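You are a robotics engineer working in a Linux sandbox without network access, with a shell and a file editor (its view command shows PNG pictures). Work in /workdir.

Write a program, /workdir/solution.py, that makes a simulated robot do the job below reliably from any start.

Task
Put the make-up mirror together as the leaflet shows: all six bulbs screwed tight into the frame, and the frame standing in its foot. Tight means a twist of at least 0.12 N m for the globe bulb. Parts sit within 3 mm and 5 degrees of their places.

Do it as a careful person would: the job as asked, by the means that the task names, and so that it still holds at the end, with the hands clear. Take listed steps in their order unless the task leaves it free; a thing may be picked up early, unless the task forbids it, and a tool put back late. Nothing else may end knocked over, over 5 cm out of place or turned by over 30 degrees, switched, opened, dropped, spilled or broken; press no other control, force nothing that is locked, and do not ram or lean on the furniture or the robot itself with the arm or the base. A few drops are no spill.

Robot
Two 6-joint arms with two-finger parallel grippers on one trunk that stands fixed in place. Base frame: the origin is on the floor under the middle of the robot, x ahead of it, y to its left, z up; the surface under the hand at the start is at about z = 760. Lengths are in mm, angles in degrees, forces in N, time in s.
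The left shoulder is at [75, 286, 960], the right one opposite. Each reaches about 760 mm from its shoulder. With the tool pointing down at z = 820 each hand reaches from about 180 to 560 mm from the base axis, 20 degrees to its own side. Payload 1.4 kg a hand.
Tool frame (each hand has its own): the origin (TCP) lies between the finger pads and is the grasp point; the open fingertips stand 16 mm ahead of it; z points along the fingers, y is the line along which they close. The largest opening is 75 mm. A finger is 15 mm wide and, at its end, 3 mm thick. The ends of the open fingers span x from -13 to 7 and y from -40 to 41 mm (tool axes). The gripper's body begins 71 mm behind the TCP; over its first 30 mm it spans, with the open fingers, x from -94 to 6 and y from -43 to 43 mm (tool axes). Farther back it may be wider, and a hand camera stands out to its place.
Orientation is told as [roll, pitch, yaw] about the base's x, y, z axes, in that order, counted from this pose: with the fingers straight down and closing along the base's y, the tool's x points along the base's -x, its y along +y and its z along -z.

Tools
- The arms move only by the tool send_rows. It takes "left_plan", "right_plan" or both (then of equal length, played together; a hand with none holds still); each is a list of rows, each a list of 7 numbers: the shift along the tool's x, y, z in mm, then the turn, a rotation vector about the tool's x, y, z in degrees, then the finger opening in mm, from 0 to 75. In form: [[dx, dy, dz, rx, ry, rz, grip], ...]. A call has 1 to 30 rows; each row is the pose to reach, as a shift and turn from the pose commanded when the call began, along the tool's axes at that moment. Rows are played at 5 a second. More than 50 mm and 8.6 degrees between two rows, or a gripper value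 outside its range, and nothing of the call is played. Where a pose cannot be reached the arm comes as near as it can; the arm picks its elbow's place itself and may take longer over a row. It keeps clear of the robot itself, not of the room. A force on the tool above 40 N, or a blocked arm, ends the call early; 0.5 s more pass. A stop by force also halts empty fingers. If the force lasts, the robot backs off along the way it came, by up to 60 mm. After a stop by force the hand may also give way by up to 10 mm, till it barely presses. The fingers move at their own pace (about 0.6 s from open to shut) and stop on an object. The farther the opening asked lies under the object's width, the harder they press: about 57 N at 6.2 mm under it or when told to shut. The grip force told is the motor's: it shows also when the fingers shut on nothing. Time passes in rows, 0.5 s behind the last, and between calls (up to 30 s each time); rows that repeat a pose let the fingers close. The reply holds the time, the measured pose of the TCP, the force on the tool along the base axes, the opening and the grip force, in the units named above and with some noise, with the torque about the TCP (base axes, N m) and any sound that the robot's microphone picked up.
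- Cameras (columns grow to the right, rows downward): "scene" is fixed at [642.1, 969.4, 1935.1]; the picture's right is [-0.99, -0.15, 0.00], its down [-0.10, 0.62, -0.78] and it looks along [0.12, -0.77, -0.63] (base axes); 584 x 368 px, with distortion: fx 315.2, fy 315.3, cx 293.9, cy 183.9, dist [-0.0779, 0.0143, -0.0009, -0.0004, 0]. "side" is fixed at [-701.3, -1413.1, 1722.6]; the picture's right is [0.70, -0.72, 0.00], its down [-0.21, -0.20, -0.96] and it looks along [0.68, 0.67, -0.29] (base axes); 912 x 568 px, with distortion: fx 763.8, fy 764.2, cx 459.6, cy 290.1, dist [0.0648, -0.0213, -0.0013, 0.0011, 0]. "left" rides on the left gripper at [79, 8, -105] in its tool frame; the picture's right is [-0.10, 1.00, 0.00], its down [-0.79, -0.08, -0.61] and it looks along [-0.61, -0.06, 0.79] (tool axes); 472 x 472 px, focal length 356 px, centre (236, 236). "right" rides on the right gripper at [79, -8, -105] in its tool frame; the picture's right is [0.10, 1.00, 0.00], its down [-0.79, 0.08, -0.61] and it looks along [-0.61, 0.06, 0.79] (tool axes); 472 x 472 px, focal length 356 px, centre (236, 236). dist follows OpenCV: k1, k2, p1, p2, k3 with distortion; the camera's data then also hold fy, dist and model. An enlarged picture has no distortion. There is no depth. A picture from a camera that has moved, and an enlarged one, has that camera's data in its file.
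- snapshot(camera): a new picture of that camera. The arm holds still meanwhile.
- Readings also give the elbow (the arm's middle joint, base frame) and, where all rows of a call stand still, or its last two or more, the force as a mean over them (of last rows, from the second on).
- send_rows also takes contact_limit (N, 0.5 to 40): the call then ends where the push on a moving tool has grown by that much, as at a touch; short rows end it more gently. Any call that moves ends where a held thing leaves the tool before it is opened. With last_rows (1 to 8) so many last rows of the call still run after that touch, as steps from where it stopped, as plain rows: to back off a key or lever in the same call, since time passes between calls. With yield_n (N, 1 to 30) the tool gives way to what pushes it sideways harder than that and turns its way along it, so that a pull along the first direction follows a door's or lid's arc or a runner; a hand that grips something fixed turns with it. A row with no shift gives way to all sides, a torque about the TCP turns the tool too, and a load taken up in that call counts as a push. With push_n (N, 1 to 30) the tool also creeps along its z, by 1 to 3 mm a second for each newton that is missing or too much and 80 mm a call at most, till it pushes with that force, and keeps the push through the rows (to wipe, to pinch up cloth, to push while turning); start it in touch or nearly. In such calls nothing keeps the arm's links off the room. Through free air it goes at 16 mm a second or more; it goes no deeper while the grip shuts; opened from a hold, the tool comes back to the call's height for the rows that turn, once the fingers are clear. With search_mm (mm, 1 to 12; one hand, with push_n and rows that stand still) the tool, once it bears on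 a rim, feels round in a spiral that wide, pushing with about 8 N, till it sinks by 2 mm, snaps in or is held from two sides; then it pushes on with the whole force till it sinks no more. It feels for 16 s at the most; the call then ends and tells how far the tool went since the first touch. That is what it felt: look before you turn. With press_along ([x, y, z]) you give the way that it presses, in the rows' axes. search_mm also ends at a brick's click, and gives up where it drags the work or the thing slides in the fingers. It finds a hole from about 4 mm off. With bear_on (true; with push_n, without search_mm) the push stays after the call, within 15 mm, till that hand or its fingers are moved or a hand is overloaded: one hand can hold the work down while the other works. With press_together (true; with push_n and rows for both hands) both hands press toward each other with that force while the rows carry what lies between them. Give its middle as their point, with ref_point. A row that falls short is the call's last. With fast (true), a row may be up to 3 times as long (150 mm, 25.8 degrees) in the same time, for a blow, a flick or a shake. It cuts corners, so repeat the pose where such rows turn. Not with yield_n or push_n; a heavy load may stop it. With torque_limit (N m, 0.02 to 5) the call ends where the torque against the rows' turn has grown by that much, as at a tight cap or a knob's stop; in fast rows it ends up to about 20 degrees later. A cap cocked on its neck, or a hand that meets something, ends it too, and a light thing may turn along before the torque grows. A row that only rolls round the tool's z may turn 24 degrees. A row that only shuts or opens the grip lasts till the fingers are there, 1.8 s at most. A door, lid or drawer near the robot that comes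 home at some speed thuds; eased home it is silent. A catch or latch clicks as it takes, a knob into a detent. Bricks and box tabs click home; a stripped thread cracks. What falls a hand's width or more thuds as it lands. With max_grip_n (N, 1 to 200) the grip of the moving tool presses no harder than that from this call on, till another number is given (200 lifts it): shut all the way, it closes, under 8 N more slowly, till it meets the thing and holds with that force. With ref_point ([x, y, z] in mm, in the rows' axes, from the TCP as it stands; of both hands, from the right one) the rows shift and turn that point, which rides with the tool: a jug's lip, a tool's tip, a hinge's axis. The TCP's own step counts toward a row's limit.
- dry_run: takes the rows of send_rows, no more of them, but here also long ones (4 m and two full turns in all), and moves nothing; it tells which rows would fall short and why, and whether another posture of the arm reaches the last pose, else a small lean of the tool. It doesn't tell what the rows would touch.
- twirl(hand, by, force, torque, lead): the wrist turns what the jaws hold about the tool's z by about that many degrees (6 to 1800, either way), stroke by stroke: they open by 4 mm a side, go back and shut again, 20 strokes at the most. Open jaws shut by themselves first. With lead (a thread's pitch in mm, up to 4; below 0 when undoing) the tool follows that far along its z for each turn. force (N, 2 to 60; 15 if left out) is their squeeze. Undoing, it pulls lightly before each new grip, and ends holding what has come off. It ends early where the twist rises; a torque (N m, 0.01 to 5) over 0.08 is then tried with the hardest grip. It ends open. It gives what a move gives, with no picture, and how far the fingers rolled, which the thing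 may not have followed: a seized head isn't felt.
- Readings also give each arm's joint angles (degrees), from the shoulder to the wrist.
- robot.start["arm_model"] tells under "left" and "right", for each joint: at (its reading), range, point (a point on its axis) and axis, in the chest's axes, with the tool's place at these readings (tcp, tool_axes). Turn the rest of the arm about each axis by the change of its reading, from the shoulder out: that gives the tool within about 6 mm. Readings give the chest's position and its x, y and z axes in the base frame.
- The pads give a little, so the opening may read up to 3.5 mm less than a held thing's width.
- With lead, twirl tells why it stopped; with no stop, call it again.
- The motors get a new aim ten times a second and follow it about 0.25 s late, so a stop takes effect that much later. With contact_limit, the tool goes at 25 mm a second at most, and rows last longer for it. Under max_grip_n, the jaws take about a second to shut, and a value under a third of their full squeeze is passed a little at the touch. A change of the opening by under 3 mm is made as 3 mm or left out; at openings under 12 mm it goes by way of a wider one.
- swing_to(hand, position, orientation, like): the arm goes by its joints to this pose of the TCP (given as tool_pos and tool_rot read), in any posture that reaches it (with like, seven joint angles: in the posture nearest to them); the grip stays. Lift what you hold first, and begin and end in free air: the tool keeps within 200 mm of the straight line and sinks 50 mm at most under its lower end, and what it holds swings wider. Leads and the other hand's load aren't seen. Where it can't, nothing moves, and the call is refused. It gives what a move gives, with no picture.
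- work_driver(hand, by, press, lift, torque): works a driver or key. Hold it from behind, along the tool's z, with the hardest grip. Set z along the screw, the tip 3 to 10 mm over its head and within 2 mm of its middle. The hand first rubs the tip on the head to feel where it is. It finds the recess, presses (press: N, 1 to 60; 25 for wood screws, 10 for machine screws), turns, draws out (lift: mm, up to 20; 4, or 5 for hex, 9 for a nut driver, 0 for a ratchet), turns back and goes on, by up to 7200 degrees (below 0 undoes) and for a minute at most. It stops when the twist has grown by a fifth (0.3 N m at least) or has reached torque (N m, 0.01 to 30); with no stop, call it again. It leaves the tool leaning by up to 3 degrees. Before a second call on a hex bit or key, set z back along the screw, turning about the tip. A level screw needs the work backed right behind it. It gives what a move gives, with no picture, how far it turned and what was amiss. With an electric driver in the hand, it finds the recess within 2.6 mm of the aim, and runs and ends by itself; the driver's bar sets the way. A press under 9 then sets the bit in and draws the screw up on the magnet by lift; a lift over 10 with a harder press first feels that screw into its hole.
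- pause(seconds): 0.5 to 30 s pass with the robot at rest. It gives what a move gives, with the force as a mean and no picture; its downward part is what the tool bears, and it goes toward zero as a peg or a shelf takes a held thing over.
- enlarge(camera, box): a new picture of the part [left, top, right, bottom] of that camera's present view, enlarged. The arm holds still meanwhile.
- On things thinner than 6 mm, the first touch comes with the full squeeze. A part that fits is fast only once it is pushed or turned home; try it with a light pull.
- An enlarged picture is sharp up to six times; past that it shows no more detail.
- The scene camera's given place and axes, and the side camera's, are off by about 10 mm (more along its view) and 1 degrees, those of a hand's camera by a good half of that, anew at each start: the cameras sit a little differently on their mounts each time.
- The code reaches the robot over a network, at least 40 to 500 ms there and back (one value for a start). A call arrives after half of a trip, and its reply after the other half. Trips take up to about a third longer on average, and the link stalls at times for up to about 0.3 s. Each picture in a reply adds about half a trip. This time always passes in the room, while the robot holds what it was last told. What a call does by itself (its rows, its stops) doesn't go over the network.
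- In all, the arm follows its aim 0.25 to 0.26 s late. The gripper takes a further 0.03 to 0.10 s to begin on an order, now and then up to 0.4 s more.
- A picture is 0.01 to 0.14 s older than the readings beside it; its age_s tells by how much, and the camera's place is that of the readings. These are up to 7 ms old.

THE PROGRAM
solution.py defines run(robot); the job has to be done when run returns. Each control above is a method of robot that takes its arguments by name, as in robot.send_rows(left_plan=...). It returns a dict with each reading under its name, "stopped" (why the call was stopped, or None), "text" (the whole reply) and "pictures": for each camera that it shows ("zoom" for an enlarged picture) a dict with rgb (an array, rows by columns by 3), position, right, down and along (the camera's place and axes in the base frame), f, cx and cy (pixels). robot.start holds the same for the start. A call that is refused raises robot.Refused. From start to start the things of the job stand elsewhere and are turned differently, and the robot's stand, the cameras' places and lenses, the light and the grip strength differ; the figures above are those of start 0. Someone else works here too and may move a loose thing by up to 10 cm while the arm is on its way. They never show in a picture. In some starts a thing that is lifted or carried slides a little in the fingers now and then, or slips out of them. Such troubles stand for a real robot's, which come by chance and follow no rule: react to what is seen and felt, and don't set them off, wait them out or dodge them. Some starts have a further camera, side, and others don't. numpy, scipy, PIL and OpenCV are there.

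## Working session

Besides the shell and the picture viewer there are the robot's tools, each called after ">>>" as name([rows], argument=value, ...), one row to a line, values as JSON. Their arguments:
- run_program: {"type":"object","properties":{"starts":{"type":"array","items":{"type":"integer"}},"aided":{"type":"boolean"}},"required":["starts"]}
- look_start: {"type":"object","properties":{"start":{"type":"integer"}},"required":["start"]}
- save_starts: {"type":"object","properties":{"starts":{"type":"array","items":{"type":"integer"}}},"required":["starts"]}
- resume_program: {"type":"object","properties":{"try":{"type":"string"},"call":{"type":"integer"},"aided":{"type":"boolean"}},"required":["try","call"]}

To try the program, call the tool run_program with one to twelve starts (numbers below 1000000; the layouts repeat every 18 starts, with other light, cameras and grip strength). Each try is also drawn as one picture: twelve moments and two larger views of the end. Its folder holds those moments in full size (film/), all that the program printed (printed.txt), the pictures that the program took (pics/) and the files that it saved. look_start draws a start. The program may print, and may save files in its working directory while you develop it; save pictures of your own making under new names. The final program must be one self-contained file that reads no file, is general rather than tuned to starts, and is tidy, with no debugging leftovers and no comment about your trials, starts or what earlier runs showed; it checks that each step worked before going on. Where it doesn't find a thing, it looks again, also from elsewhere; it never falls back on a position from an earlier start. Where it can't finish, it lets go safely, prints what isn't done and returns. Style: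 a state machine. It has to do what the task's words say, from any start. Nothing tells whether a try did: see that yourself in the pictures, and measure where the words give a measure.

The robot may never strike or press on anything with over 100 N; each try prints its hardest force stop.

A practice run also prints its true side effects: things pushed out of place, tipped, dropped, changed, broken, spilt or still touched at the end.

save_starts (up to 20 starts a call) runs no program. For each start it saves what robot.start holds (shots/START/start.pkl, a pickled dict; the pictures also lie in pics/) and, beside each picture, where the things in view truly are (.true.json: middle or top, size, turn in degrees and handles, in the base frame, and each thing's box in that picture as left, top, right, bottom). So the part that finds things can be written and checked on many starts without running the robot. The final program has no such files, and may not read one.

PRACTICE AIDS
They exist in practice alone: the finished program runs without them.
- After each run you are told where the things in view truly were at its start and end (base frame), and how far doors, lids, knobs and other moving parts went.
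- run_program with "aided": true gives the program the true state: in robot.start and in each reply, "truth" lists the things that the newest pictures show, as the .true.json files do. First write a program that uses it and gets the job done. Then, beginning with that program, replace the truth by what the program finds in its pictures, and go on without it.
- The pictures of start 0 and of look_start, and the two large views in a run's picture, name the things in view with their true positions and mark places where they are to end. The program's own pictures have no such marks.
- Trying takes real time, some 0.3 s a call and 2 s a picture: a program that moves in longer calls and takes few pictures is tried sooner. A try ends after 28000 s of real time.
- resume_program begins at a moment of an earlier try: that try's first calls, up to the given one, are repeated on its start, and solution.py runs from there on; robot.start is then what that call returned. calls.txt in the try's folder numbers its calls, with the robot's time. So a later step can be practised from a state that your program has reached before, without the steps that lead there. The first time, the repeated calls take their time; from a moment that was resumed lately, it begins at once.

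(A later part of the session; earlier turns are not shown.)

```bash
cd /workdir; ls dev dev/old; wc -l dev/*.py; cat dev/mk.sh; cat dev/kin.py
```

```text
dev:
an1.py
an2.py
arm.py
ba.py
bench.py
bulb.py
dbg.py
e1.py
e10.py
e11.py
e12.py
e13.py
e2.py
e3.py
e4.py
e5.py
e6.py
e7.py
e8.py
e9.py
fing.py
kin.py
lib.py
mk.sh
mock.py
old
r1.py
res.sh
sh.sh
sheet.py
space.py
st.py
t1.py
t2.py
t3.py
t4.py
t5.py
t6.py
t7.py
t_kin.py
t_vis.py
vis.py
vis0.py
world.py
xl.py
xlib.py
xlib2.py

dev/old:
an1.py
an2.py
arm.py
ba.py
bulb.py
e1.py
e10.py
e11.py
e12.py
e2.py
e3.py
e4.py
e5.py
e6.py
e7.py
e8.py
e9.py
fing.py
kin.py
lib.py
mock.py
r1.py
sheet.py
space.py
st.py
t1.py
t2.py
t3.py
t4.py
t5.py
t_kin.py
t_vis.py
vis.py
vis0.py
world.py
xl.py
xlib.py
xlib2.py
    40 dev/an1.py
    26 dev/an2.py
   218 dev/arm.py
   128 dev/ba.py
   101 dev/bench.py
   137 dev/bulb.py
    39 dev/dbg.py
    41 dev/e1.py
    23 dev/e10.py
    25 dev/e11.py
    32 dev/e12.py
    13 dev/e13.py
    22 dev/e2.py
    40 dev/e3.py
    28 dev/e4.py
    19 dev/e5.py
    20 dev/e6.py
    12 dev/e7.py
    27 dev/e8.py
    21 dev/e9.py
    77 dev/fing.py
   137 dev/kin.py
    38 dev/lib.py
    34 dev/mock.py
    17 dev/r1.py
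    12 dev/sheet.py
    66 dev/space.py
     2 dev/st.py
     9 dev/t1.py
    37 dev/t2.py
    19 dev/t3.py
    14 dev/t4.py
     6 dev/t5.py
     6 dev/t6.py
    18 dev/t7.py
    34 dev/t_kin.py
    26 dev/t_vis.py
   299 dev/vis.py
    51 dev/vis0.py
    73 dev/world.py
    85 dev/xl.py
    69 dev/xlib.py
    45 dev/xlib2.py
  2186 total
#!/bin/bash
cd /workdir/dev; cat kin.py vis.py bulb.py space.py world.py arm.py bench.py "$@" > ../solution.py; python3 -m py_compile ../solution.py
import heapq
from functools import cached_property, lru_cache
from itertools import product

import cv2
import numpy as np
from scipy.ndimage import map_coordinates
from scipy.spatial.distance import cdist
from scipy.spatial.transform import Rotation

X, Y, Z = np.eye(3)
DOWN = np.diag([-1.0, 1.0, -1.0])           # tool axes (columns) with the fingers straight down
SHOULDER = {'left': np.array([60.0, 300.0, 960.0]), 'right': np.array([60.0, -300.0, 960.0])}
JOINT_LOW = np.array([-148.0, -88.0, 2.0, -88.0, 2.0, -118.0])
JOINT_HIGH = np.array([173.0, 118.0, 175.0, 88.0, 178.0, 118.0])
JOINT_WEIGHT = np.array([1.0, 1.0, 0.8, 0.5, 0.4, 0.3])   # how far each joint swings the hand


def unit(v):
    v = np.asarray(v, float)
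    return v / np.linalg.norm(v)


def rot(axis, degrees):
    return from_rotvec(unit(axis) * degrees)


def heading(azimuth, elevation):
    a, e = np.radians([azimuth, elevation])
    return np.array([np.cos(a) * np.cos(e), np.sin(a) * np.cos(e), np.sin(e)])


def bearing(v):
    """The azimuth and elevation of a direction."""
    return np.degrees([np.arctan2(v[1], v[0]), np.arctan2(v[2], np.hypot(v[0], v[1]))])


def tilted(azimuth, tilt):
    """The tool's axes with the fingers raised from straight down by tilt, toward the azimuth."""
    return rot(Z, azimuth) @ rot(Y, -tilt) @ DOWN


def rotvec(R):
    return np.degrees(Rotation.from_matrix(R).as_rotvec())


def from_rotvec(v):
    return cv2.Rodrigues(np.radians(np.asarray(v, float)))[0]


def pose(R=None, p=None):
    T = np.eye(4)
    if R is not None:
        T[:3, :3] = R
    if p is not None:
        T[:3, 3] = p
    return T


def inv(T):
    return pose(T[:3, :3].T, -T[:3, :3].T @ T[:3, 3])


def nudge(x):
    """The pose for a small turn (degrees) and shift (mm), given as six numbers."""
    return pose(from_rotvec(x[:3]), x[3:])


def difference(A, B):
    """The turn and shift, in the outer axes, that take the pose B to A."""
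    return np.concatenate([rotvec(A[:3, :3] @ B[:3, :3].T), A[:3, 3] - B[:3, 3]])


def moved(T, x):
    """The pose T turned about its own origin and shifted, in the outer axes."""
    return pose(from_rotvec(x[:3]) @ T[:3, :3], T[:3, 3] + x[3:])


def between(A, B, step, turn):
    """Poses on the straight way from A to B, no farther apart than step (mm) and turn (degrees)."""
    d = difference(B, A)
    n = int(max(np.linalg.norm(d[3:]) / step, np.linalg.norm(d[:3]) / turn)) + 1
    return [moved(A, d * k / n) for k in range(1, n + 1)]


def apply(T, p):
    return np.asarray(p, float) @ T[:3, :3].T + T[:3, 3]


def shifted(T, v):
    return pose(T[:3, :3], T[:3, 3] + v)


def mirror_signs(hand):
    return np.array([-1, 1, 1, 1, -1, -1.0]) if hand == 'left' else np.ones(6)


def links(hand, q):
    """Frames of the six joints and of the tool for the joint readings q."""
    a = (np.asarray(q, float) - [0, 0, 90, 0, 90, 0]) * mirror_signs(hand)
    T, frames = pose(p=SHOULDER[hand]), []
    offsets = [(0, 0, 0), (20, 0, 0), (0, 0, 264), (245, 0, 60), (74, 0, 0), (0, 0, 0)]
    for offset, axis, angle in zip(offsets, (Z, Y, Y, Y, -Z, X), a):
        T = T @ pose(rot(axis, angle), offset)
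        frames.append(T)
    frames.append(T @ pose(np.column_stack([-Z, Y, X]), (166.3, 0, -44)))
    return frames


def joints(hand, T):
    """Joint readings that give the tool pose T, or None where it is out of reach."""
    R = T[:3, :3]
    wrist = apply(T, (-44, 0, -166.3)) - SHOULDER[hand]
    yaw = np.arctan2(wrist[1], wrist[0])
    flat = rot(Z, -np.degrees(yaw))
    z = flat @ R[:, 2]
    pitch = np.arctan2(-z[2], z[0])
    if pitch < -np.pi / 2:
        pitch += 2 * np.pi
    side = -np.arcsin(np.clip(z[1], -1, 1))
    r = np.hypot(wrist[0], wrist[1]) - 20 - 74 * np.cos(pitch)
    h = wrist[2] + 74 * np.sin(pitch)
    reach, fore = np.hypot(r, h), np.hypot(245, 60)
    c = (reach ** 2 - 264 ** 2 - fore ** 2) / (2 * 264 * fore)
    if abs(c) > 1:
        return None
    bend = np.arccos(c)
    q2 = np.arctan2(r, h) - np.arctan2(fore * np.sin(bend), 264 + fore * np.cos(bend))
    q3 = bend - np.arctan2(245, 60)
    x = (rot(Y, np.degrees(pitch)) @ rot(-Z, np.degrees(side))).T @ flat @ R[:, 0]
    roll = np.arctan2(x[1], -x[2])
    return np.degrees([yaw, q2, q3, pitch - q2 - q3, side, roll]) * mirror_signs(hand) + [0, 0, 90, 0, 90, 0]


def joint_margin(q):
    """Degrees left to the nearest joint limit; negative where a pose is out of reach."""
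    return -99.0 if q is None else float(min((q - JOINT_LOW).min(), (JOINT_HIGH - q).min(), q[2] - 25))
```

```bash
cd /workdir; cat dev/vis.py dev/bulb.py
```

```text
# ---------------------------------------------------------------- pictures

def colour(name, rgb):
    """How pink, warm or light a colour is, scaled so that the kit's edges make a step of about 1."""
    r, g, b = rgb[..., 0], rgb[..., 1], rgb[..., 2]
    total = r + g + b + 30
    if name == 'pink':
        return (r + b - 2 * g) / total / 0.15
    if name == 'warm':
        return (r - b) / total / 0.18
    return np.log(total) / 0.7


class View:
    """One picture; points are given in its camera's axes (right, down, along)."""

    def __init__(self, picture):
        self.rgb = cv2.GaussianBlur(np.asarray(picture['rgb'], np.float32), (0, 0), 0.7)
        self.f, self.c = float(picture['f']), np.array([picture['cx'], picture['cy']], float) - 0.5
        axes = np.column_stack([picture[k] for k in ('right', 'down', 'along')])
        self.told = pose(Rotation.from_matrix(axes).as_matrix(), picture['position'])
        self.size = np.array(self.rgb.shape[1::-1])
        self.hidden = np.zeros(self.rgb.shape[:2], np.uint8)

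    def project(self, p):
        p = np.asarray(p, float)
        return p[..., :2] / np.maximum(p[..., 2:], 1.0) * self.f + self.c

    def ray(self, uv):
        uv = np.asarray(uv, float)
        d = np.concatenate([(uv - self.c) / self.f, np.ones(uv.shape[:-1] + (1,))], -1)
        return d / np.linalg.norm(d, axis=-1, keepdims=True)

    def sample(self, uv):
        at = [uv[..., 1], uv[..., 0]]
        return np.stack([map_coordinates(self.rgb[..., k], at, order=1, mode='nearest') for k in range(3)], -1)

    def lookup(self, image, uv):
        ij = np.clip(np.round(uv).astype(int), 0, self.size - 1)
        return image[ij[..., 1], ij[..., 0]]

    def shows(self, uv):
        inside = ((uv > 3) & (uv < self.size - 4)).all(-1)
        return inside & (self.lookup(self.hidden, uv) == 0)

    @cached_property
    def slopes(self):
        """Products of the colour slopes across and down the picture, summed over the colours."""
        image = cv2.GaussianBlur(np.sqrt(self.rgb + 8), (0, 0), 1.0)
        du, dv = cv2.Sobel(image, cv2.CV_32F, 1, 0) / 8, cv2.Sobel(image, cv2.CV_32F, 0, 1) / 8
        return np.stack([(du * du).sum(-1), (du * dv).sum(-1), (dv * dv).sum(-1)], -1)

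    def edginess(self, uv, n):
        """From 0 to 1, how clearly an edge with the normal n passes through each of these pixels."""
        g = self.lookup(self.slopes, uv)
        across = g[..., 0] * n[..., 0] ** 2 + 2 * g[..., 1] * n[..., 0] * n[..., 1] + g[..., 2] * n[..., 1] ** 2
        total = g[..., 0] + g[..., 2]
        return np.maximum(4 * across - 3 * total, 0) / (total + 0.02)

    def hide(self, points):
        """Marks the convex hull of these points as covered by something else."""
        hull = cv2.convexHull(np.clip(self.project(points), -9000, 9000).astype(np.int32))
        cv2.fillConvexPoly(self.hidden, hull, 1)
        cv2.polylines(self.hidden, [hull], True, 1, 7)


# ---------------------------------------------------------------- edge models

class Edges:
    """Points on a thing's edges, with outward normal and tangent. Where the wall between a
    point and its twin at the back faces the camera, the twin makes the outline."""

    def __init__(self, front, back, normal, tangent, channel, sign):
        self.front, self.back, self.normal, self.tangent = front, back, normal, tangent
        self.channel, self.sign = np.broadcast_to(channel, len(front)), np.broadcast_to(sign, len(front))

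    def __add__(self, other):
        return Edges(*[np.concatenate([a, b]) for a, b in zip(vars(self).values(), vars(other).values())])

    def only(self, keep):
        return Edges(*[a[keep] for a in vars(self).values()])

    def seen_from(self, eye):
        wall = ((eye - self.front) * self.normal).sum(1) > 0
        return np.where(wall[:, None], self.back, self.front), self.normal, self.tangent


def prism(centre, half, radius, axis, front, back, channel, sign, step=4.0):
    """Edges of a rounded rectangle drawn out along an axis; sign tells whether the channel is
    higher (1) or lower (-1) inside it."""
    points, normals = [], []
    for k in range(4):
        n = np.array([np.cos(k * np.pi / 2), np.sin(k * np.pi / 2)])
        t = np.array([-n[1], n[0]])
        out, along = half[k % 2], half[1 - k % 2] - radius
        count = int(2 * along / step)
        for s in (np.arange(count) + 0.5) / max(count, 1) * 2 - 1:
            points.append(n * out + t * s * along)
            normals.append(n)
        count = int(radius * np.pi / 2 / step + 0.5)
        for a in (np.arange(count) + 0.5) / max(count, 1) * np.pi / 2:
            m = n * np.cos(a) + t * np.sin(a)
            points.append(n * (out - radius) + t * along + m * radius)
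            normals.append(m)
    points, normals = np.array(points) + centre, np.insert(normals, axis, 0, 1)
    return Edges(np.insert(points, axis, front, 1), np.insert(points, axis, back, 1), normals,
                 np.cross(np.eye(3)[axis], normals), channel, sign)


def image_edges(view, model, C):
    """The model's points in the camera's axes and in the picture, with their normals there."""
    points, normal, tangent = model.seen_from(inv(C)[:3, 3])
    P = apply(C, points)
    uv = view.project(P)
    t = view.project(P + 0.1 * tangent @ C[:3, :3].T) - uv
    n = np.column_stack([-t[:, 1], t[:, 0]]) / (np.linalg.norm(t, axis=1, keepdims=True) + 1e-12)
    n *= np.sign(((view.project(P + 0.1 * normal @ C[:3, :3].T) - uv) * n).sum(1))[:, None]
    return P, uv, n


def step_strength(model, inner, outer):
    """How well pairs of colours fit the inside and outside of the model's edges."""
    strength = np.zeros(inner.shape[:-1])
    for name in set(model.channel):
        m = model.channel == name
        if name == 'any':
            strength[m] = np.linalg.norm(inner[m] - outer[m], axis=-1) / 90
        else:
            strength[m] = colour(name, inner[m]) - colour(name, outer[m])
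    return strength * model.sign.reshape((-1,) + (1,) * (strength.ndim - 1))


def find_edges(view, model, uv, n, reach):
    """Offsets along the normals n to the nearest fitting edge, and which of them were found."""
    s = np.arange(-reach - 5, reach + 5.01, 0.5)
    profile = view.sample(uv[:, None] + n[:, None] * s[None, :, None])
    strength = step_strength(model, profile[:, 5:-15], profile[:, 15:-5])
    k = np.argmax(np.minimum(strength, 1.3 + 0.1 * strength) * (1 - 0.5 * (s[10:-10] / reach) ** 2), 1)
    i = np.arange(len(k))
    change = profile[i, k + 5] - profile[i, k + 15]
    window = (profile[i[:, None], k[:, None] + np.arange(4, 17)] * change[:, None]).sum(-1)
    slope = window[:, :-2] - window[:, 2:]
    j = np.clip(np.argmax(slope, 1), 1, 9)
    a, b, c = slope[i, j - 1], slope[i, j], slope[i, j + 1]
    offset = s[k + 5 + j] + 0.5 * np.clip(0.5 * (a - c) / np.minimum(a - 2 * b + c, -1e-6), -1, 1)
    found = (strength[i, k] > 0.22) & (b >= a) & (b >= c) & view.shows(uv + n * offset[:, None])
    return offset, found


class Fit:
    """A model's pose C in the camera's axes; share of its visible edge points that the picture
    bears out, their count, and the covariance of turn (degrees) and shift (mm)."""

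    def __init__(self, C, share, count, covariance):
        self.C, self.share, self.count, self.covariance = C, share, count, covariance


def refine(views, model, C, reaches=(10, 7, 5, 3, 2), spread=(8, 30), expected=None):
    """Fits the model's pose to the edges in pictures taken from one place."""
    expected = C if expected is None else expected
    prior = np.diag(1 / np.repeat(np.asarray(spread, float), 3) ** 2)
    for reach in reaches:
        rows, offsets, visible = [], [], 0
        for view in views:
            P, uv, n = image_edges(view, model, C)
            offset, found = find_edges(view, model, uv, n, reach)
            shown = view.shows(uv) & (P[:, 2] > 20)
            g = np.column_stack([n, -(n * P[:, :2]).sum(1) / P[:, 2]]) * view.f / P[:, 2:]
            rows.append(np.hstack([np.cross(P - C[:3, 3], g) * np.pi / 180, g])[found & shown])
            offsets.append(offset[found & shown])
            visible += shown.sum()
        J, r = np.vstack(rows), np.concatenate(offsets)
        back = difference(expected, C)
        x = np.zeros(6)
        for scale in (1, 0.6, 0.4, 0.3, 0.3):
            w = 1 / (1 + ((r - J @ x) / (scale * reach)) ** 2) ** 2
            H = J.T @ (J * w[:, None]) + prior
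            x = np.linalg.solve(H, J.T @ (w * r) + prior @ back)
        C = moved(C, x)
    count = int((abs(r - J @ x) < 1.2).sum())
    return Fit(C, count / max(visible, 1), count, np.linalg.inv(H))


def edge_score(view, model, C, shifts, gap=3):
    """How well the model's outline, moved by each of the shifts in the picture, meets edges."""
    _, uv, n = image_edges(view, model, C)
    score = np.zeros(len(shifts))
    for name in set(model.channel):
        m = model.channel == name
        image = cv2.GaussianBlur(colour(name, view.rgb), (0, 0), gap / 2)
        at = uv[m] + shifts[:, None]
        step = (view.lookup(image, at - gap * n[m]) - view.lookup(image, at + gap * n[m])) * model.sign[m]
        score += ((np.clip(step, -0.1, 0.5) - 0.1) * view.shows(at)).sum(1)
    return score


def spot(view, camera, model, T, reach, yaws):
    """The pose, slid from T over the table by up to reach and turned by one of the yaws, at which
    the model's coloured outline best meets edges."""
    model = model.only(model.channel != 'light')
    model = model.only(np.arange(len(model.front)) % (len(model.front) // 60) == 0)
    image = cv2.GaussianBlur(colour(model.channel[0], view.rgb), (0, 0), 2.5)
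    grid = np.arange(-reach, reach + 1, 5.0)
    slides = np.stack(np.meshgrid(grid, grid, 0), -1).reshape(-1, 3)
    best = []
    for yaw in yaws:
        turned = moved(T, np.array([0, 0, yaw, 0, 0, 0]))
        P, _, n = image_edges(view, model, inv(camera) @ turned)
        uv = view.project(P + (slides @ camera[:3, :3])[:, None])
        step = (view.lookup(image, uv - 6 * n) - view.lookup(image, uv + 6 * n)) * model.sign
        score = ((np.clip(step, -0.1, 0.6) - 0.15) * view.shows(uv)).sum(1)
        best.append((score.max(), shifted(turned, slides[score.argmax()])))
    return max(best, key=lambda b: b[0])[1]


def locate(view, model, C, pixels=45, rolls=(-6, -3, 0, 3, 6)):
    """Finds a model whose pose in the camera's axes is known roughly."""
    grid = np.arange(-pixels, pixels + 1, 3.0)
    shifts = np.stack(np.meshgrid(grid, grid), -1).reshape(-1, 2)
    sparse = model.only(np.arange(len(model.front)) % 2 == 0)
    starts = []
    for roll in rolls:
        turned = pose(rot(C[:3, 3], roll)) @ C
        score = edge_score(view, sparse, turned, shifts)
        middle = np.clip(image_edges(view, sparse, turned)[1].mean(0), 0, view.size)
        swing = np.cross(view.ray(middle), view.ray(middle + shifts[score.argmax()]))
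        starts.append((score.max(), pose(from_rotvec(np.degrees(swing))) @ turned))
    starts.sort(key=lambda s: -s[0])
    return max((refine([view], model, C0, expected=C) for _, C0 in starts[:2]), key=lambda fit: fit.count)


# ---------------------------------------------------------------- the kit

TABLE_Z, BOARD_Z = 760.0, 769.0
FOOT_HEIGHT = 32.0
FACE_X, MOUTH_X, TONGUE_END = -8.0, -21.0, -150.0
SOCKETS = [np.array([MOUTH_X, y, z]) for z in (-70.0, 0.0, 70.0) for y in (68.0, -68.0)]
GLOBE, CAP_END = 17.0, 34.0


def frame_edges():
    """The frame in its own axes: x into the sockets, z from the tongue to the top."""
    plate = prism((0, 0), (90, 105), 17, 0, -7.2, 7.2, 'pink', 1)
    tongue = prism((0, -135.5), (24.8, 15), 0, 0, -5.4, 5.4, 'pink', 1)
    edges = (plate.only((plate.normal[:, 2] > -0.5) | (abs(plate.front[:, 1]) > 36))
             + tongue.only(tongue.normal[:, 2] < 0.5)
             + prism((0, 0), (47.5, 91.3), 0, 0, -8.7, -8.7, 'pink', -1))
    for _, y, z in SOCKETS:
        edges += prism((y, z), (11.1, 11.1), 11.1, 0, MOUTH_X, FACE_X, 'pink', -1)
        edges += prism((y, z), (6.6, 6.6), 6.6, 0, MOUTH_X, MOUTH_X, 'light', -1, step=3)
    return edges


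def foot_edges():
    """The foot, with its origin under the middle of the slot, which runs along y."""
    return (prism((0, 0), (45, 70), 0, 2, FOOT_HEIGHT - 0.5, 0.5, 'pink', 1, step=3)
            + prism((0, 0), (6.4, 25.4), 0, 2, FOOT_HEIGHT - 1, FOOT_HEIGHT - 1, 'light', -1, step=2))


def tray_edges():
    edges = prism((0, 0), (64.1, 94.4), 0, 2, 18, 0, 'warm', -1)
    for x in (-35, 35):
        for y in (-65, 0, 65):
            edges += prism((x, y), (6.6, 6.6), 6.6, 2, 18, 18, 'light', -1, step=2.5)
    return edges


def finger_edges(opening):
    """The outline of both fingers' ends as the hand's camera sees it, in the tool's axes."""
    corners = np.array([[-43.2, 1.5, -26], [-8.2, -0.2, 14.4], [3.5, 0.4, 17], [5, 2.6, 16.3], [4.9, 7.6, -11]])
    outward = np.array([[-0.5, -1, 0.5], [0, -1, 0.3], [0.5, 0, 1], [0.2, 1, 0.2]])
    points, normals, tangents = [], [], []
    for side in ([1, 1, 1], [1, -1, 1]):
        for a, b, n, count in zip(corners, corners[1:], outward, (24, 6, 3, 18)):
            for t in np.arange(1, count + 1) / (count + 1):
                points.append((a + (b - a) * t + [0, opening / 2, 0]) * side)
                normals.append(n * side)
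                tangents.append(unit(b - a) * side)
    return Edges(np.array(points), np.array(points), np.array(normals), np.array(tangents), 'light', -1)


FRAME, FOOT, TRAY = frame_edges(), foot_edges(), tray_edges()
MODELS = {'frame': FRAME, 'foot': FOOT, 'tray': TRAY}


def fit_fingers(view, opening, C):
    """The tool's true pose in the camera's axes, from the fingers in the picture; C is the told one."""
    model = finger_edges(opening)
    grid = np.arange(-36, 36.1, 2.0)
    shifts = np.stack(np.meshgrid(grid, grid), -1).reshape(-1, 2)
    starts = []
    for depth in range(104, 162, 2):
        trial = pose(C[:3, :3], (0, 0, depth))
        score = edge_score(view, model, trial, shifts, gap=2)
        shift = shifts[score.argmax()] * trial[2, 3] / view.f
        starts.append((score.max(), pose(p=(*shift, 0)) @ trial))
    return refine([view], model, max(starts, key=lambda s: s[0])[1], (5, 4, 3, 2, 2), (0.4, 30), C)


# ---------------------------------------------------------------- bulbs

NECK, NECK_END, CAP, THREAD_END = 9.4, 22.0, 6.3, 31.0


def bulb_radius(s):
    """The bulb's radius at a distance s from the globe's middle toward the cap."""
    stem = np.interp(s, [0, NECK_END, NECK_END + 0.01, THREAD_END, CAP_END, CAP_END + 0.01],
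                     [NECK, NECK, CAP, CAP, 2.5, 0], left=0)
    return np.maximum(np.sqrt(np.maximum(GLOBE ** 2 - s ** 2, 0)), stem)


def bulb_outline(eye):
    """The outline of a bulb, its z toward the cap, as it is seen from eye."""
    def ring(axis, count):
        u = unit(np.cross(axis, eye + [0.01, 0.02, 0] + 9 * np.roll(axis, 1)))
        a = np.arange(count)[:, None] * 2 * np.pi / count
        return np.cos(a) * u + np.sin(a) * np.cross(axis, u)

    distance, across = np.linalg.norm(eye), max(np.hypot(*eye[:2]), 2 * NECK)
    toward, k = unit([*eye[:2] + 1e-6, 0]), GLOBE / np.linalg.norm(eye)
    n = ring(eye / distance, 48) * np.sqrt(1 - k * k) + k * eye / distance
    parts = [(GLOBE * n, n, np.cross(n, eye))]
    for radius, along in ((NECK, np.arange(15.5, 21, 1.0)), (CAP, np.arange(22.5, 31, 1.2))):
        for side in (1, -1):
            n = toward * radius / across + np.cross(Z, toward) * side * np.sqrt(1 - (radius / across) ** 2)
            parts.append((radius * n + np.outer(along, Z), np.tile(n, (len(along), 1)), np.tile(Z, (len(along), 1))))
    for radius, s, count in ((NECK, NECK_END, 28), (CAP, THREAD_END, 18)):
        n = ring(Z, count)
        parts.append((radius * n + s * Z, n + Z, np.cross(Z, n)))
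    points, outward, tangents = (np.vstack(a) for a in zip(*parts))
    rays = (points - eye) / np.linalg.norm(points - eye, axis=1, keepdims=True)
    normals = np.cross(rays, tangents)
    normals *= (np.sign((normals * outward).sum(1)) / (np.linalg.norm(normals, axis=1) + 1e-9))[:, None]
    probe = (points + 0.5 * normals)[:, None] + rays[:, None] * np.arange(-45, 45, 0.8)[:, None]
    free = (np.hypot(probe[..., 0], probe[..., 1]) >= bulb_radius(probe[..., 2])).all(1)
    tangents = tangents / np.linalg.norm(tangents, axis=1, keepdims=True)
    return Edges(points, points, normals, tangents, 'any', 1).only(free)


def bulb_pose(middle, axis):
    """A pose with its origin in the globe's middle and its z toward the cap."""
    side = unit(np.cross(axis, np.eye(3)[np.argmin(np.abs(axis))]))
    return pose(np.column_stack([side, np.cross(unit(axis), side), unit(axis)]), middle)


def fit_bulb(sights, T, reaches=(8, 5, 3, 2), spread=(30, 30, 30, 30), expected=None):
    """Fits a bulb's pose to pairs of a picture and its camera's pose. spread is how far its axis
    (degrees) and its middle's x, y and z (mm) may lie from the expected ones."""
    expected = T if expected is None else expected
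    prior = np.diag(1 / np.array([spread[0]] * 2 + list(spread), float) ** 2)
    for reach in reaches:
        rows, offsets, stem, visible = [], [], [], []
        for view, camera in sights:
            model = bulb_outline(apply(inv(T), camera[:3, 3]))
            C = inv(camera) @ T
            P, uv, n = image_edges(view, model, C)
            offset, found = find_edges(view, model, uv, n, reach)
            shown = view.shows(uv)
            g = (np.column_stack([n, -(n * P[:, :2]).sum(1) / P[:, 2]]) * view.f / P[:, 2:]) @ camera[:3, :3].T
            lever = np.outer(model.front[:, 2] * (model.front[:, 2] > 15.2), T[:3, 2])
            rows.append(np.hstack([np.radians(np.cross(lever, g)), g])[found & shown])
            offsets.append(offset[found & shown])
            stem.append(lever.any(1)[found & shown])
            visible.append(lever.any(1)[shown])
        J, r, stem, visible = np.vstack(rows), *map(np.concatenate, (offsets, stem, visible))
        back = np.concatenate([np.degrees(np.cross(T[:3, 2], expected[:3, 2])), expected[:3, 3] - T[:3, 3]])
        x = np.zeros(6)
        for scale in (1, 0.6, 0.4, 0.3, 0.3):
            w = 1 / (1 + ((r - J @ x) / (scale * reach)) ** 2) ** 2
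            x = np.linalg.solve(J.T @ (J * w[:, None]) + prior, J.T @ (w * r) + prior @ back)
        T = moved(T, x)
    good = abs(r - J @ x) < 1.0
    return T, (good & ~stem).sum() / max((~visible).sum(), 16), (good & stem).sum() / max(visible.sum(), 10)


def roundness(view, middles, count=32):
    """How well the outlines of globes at these places, in the camera's axes, meet edges."""
    distance = np.linalg.norm(middles, axis=1)[:, None, None]
    toward = middles[:, None] / distance
    side = np.cross(toward, Y)
    side /= np.linalg.norm(side, axis=-1, keepdims=True)
    a = np.arange(count)[:, None] * 2 * np.pi / count
    rim = (np.cos(a) * side + np.sin(a) * np.cross(toward, side)) * GLOBE / np.sqrt(1 - (GLOBE / distance) ** 2)
    uv = view.project(middles[:, None] + rim)
    t = np.roll(uv, -1, 1) - np.roll(uv, 1, 1)
    n = t[..., ::-1] * [1, -1] / (np.linalg.norm(t, axis=-1, keepdims=True) + 1e-9)
    shown = view.shows(uv)
    return (view.edginess(uv, n) * shown).sum(1) / np.maximum(shown.sum(1), 0.6 * count)


def find_globe(view, near, across, deep):
    """The roundest place, and its roundness, within so many mm of a point in the camera's axes."""
    axes = bulb_pose(near, near)[:3, :3]
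    for half, count in ((across, int(across * view.f / near[2]) + 3), (near[2] / view.f * 2, 9)):
        s = np.linspace(-half, half, count)
        middles = near + np.stack(np.meshgrid(s, s, np.linspace(-deep, deep, 7)), -1).reshape(-1, 3) @ axes.T
        score = roundness(view, middles)
        near, deep = middles[score.argmax()], deep / 3
    return near, score.max()


def find_globes(view, camera, height, allowed):
    """The middles of the white globes that the view shows at about this height, where allowed."""
    uv = np.stack(np.meshgrid(*[np.arange(8, n - 8, 2.0) for n in view.size]), -1).reshape(-1, 2)
    rays = view.ray(uv)
    reach = (height - camera[2, 3]) / np.minimum(rays @ camera[2, :3], -0.01)
    middles = rays * reach[:, None]
    rgb = view.lookup(cv2.GaussianBlur(view.rgb, (0, 0), 4), uv)
    pale = (rgb.min(1) > 0.7 * rgb.max(1)) & (rgb.max(1) > 50)
    middles = middles[pale & view.shows(uv) & (reach < 520) & allowed(apply(camera, middles))]
    score = np.max([roundness(view, middles * k, 24) for k in (0.95, 1.0, 1.06)], 0) if len(middles) else np.zeros(0)
    globes = []
    while score.max(initial=0) > 0.38:
        best = middles[score.argmax()]
        score[np.linalg.norm(middles - best, axis=1) < 20] = 0
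        middle, round_ = find_globe(view, best, 3, 0.08 * np.linalg.norm(best))
        if round_ > 0.5:
            globes.append((apply(camera, middle), round_))
    return globes


def find_stem(sights, middle):
    """The pose of the bulb with its globe here whose neck and cap best meet edges."""
    def score(axis):
        T, total = bulb_pose(middle, axis), 0.0
        for view, camera in sights:
            outline = bulb_outline(apply(inv(T), camera[:3, 3]))
            _, uv, n = image_edges(view, outline, inv(camera) @ T)
            near = np.max([view.edginess(uv + k * n, n) for k in (-1, 0, 1)], 0)
            total += ((near - 0.4) * view.shows(uv)).sum()
        return total

    axes = [heading(a, e) for e, step in ((15, 10), (0, 10), (-20, 10), (-45, 15), (-70, 30)) for a in range(0, 360, step)]
    return bulb_pose(middle, max(axes + [-Z], key=score))
```

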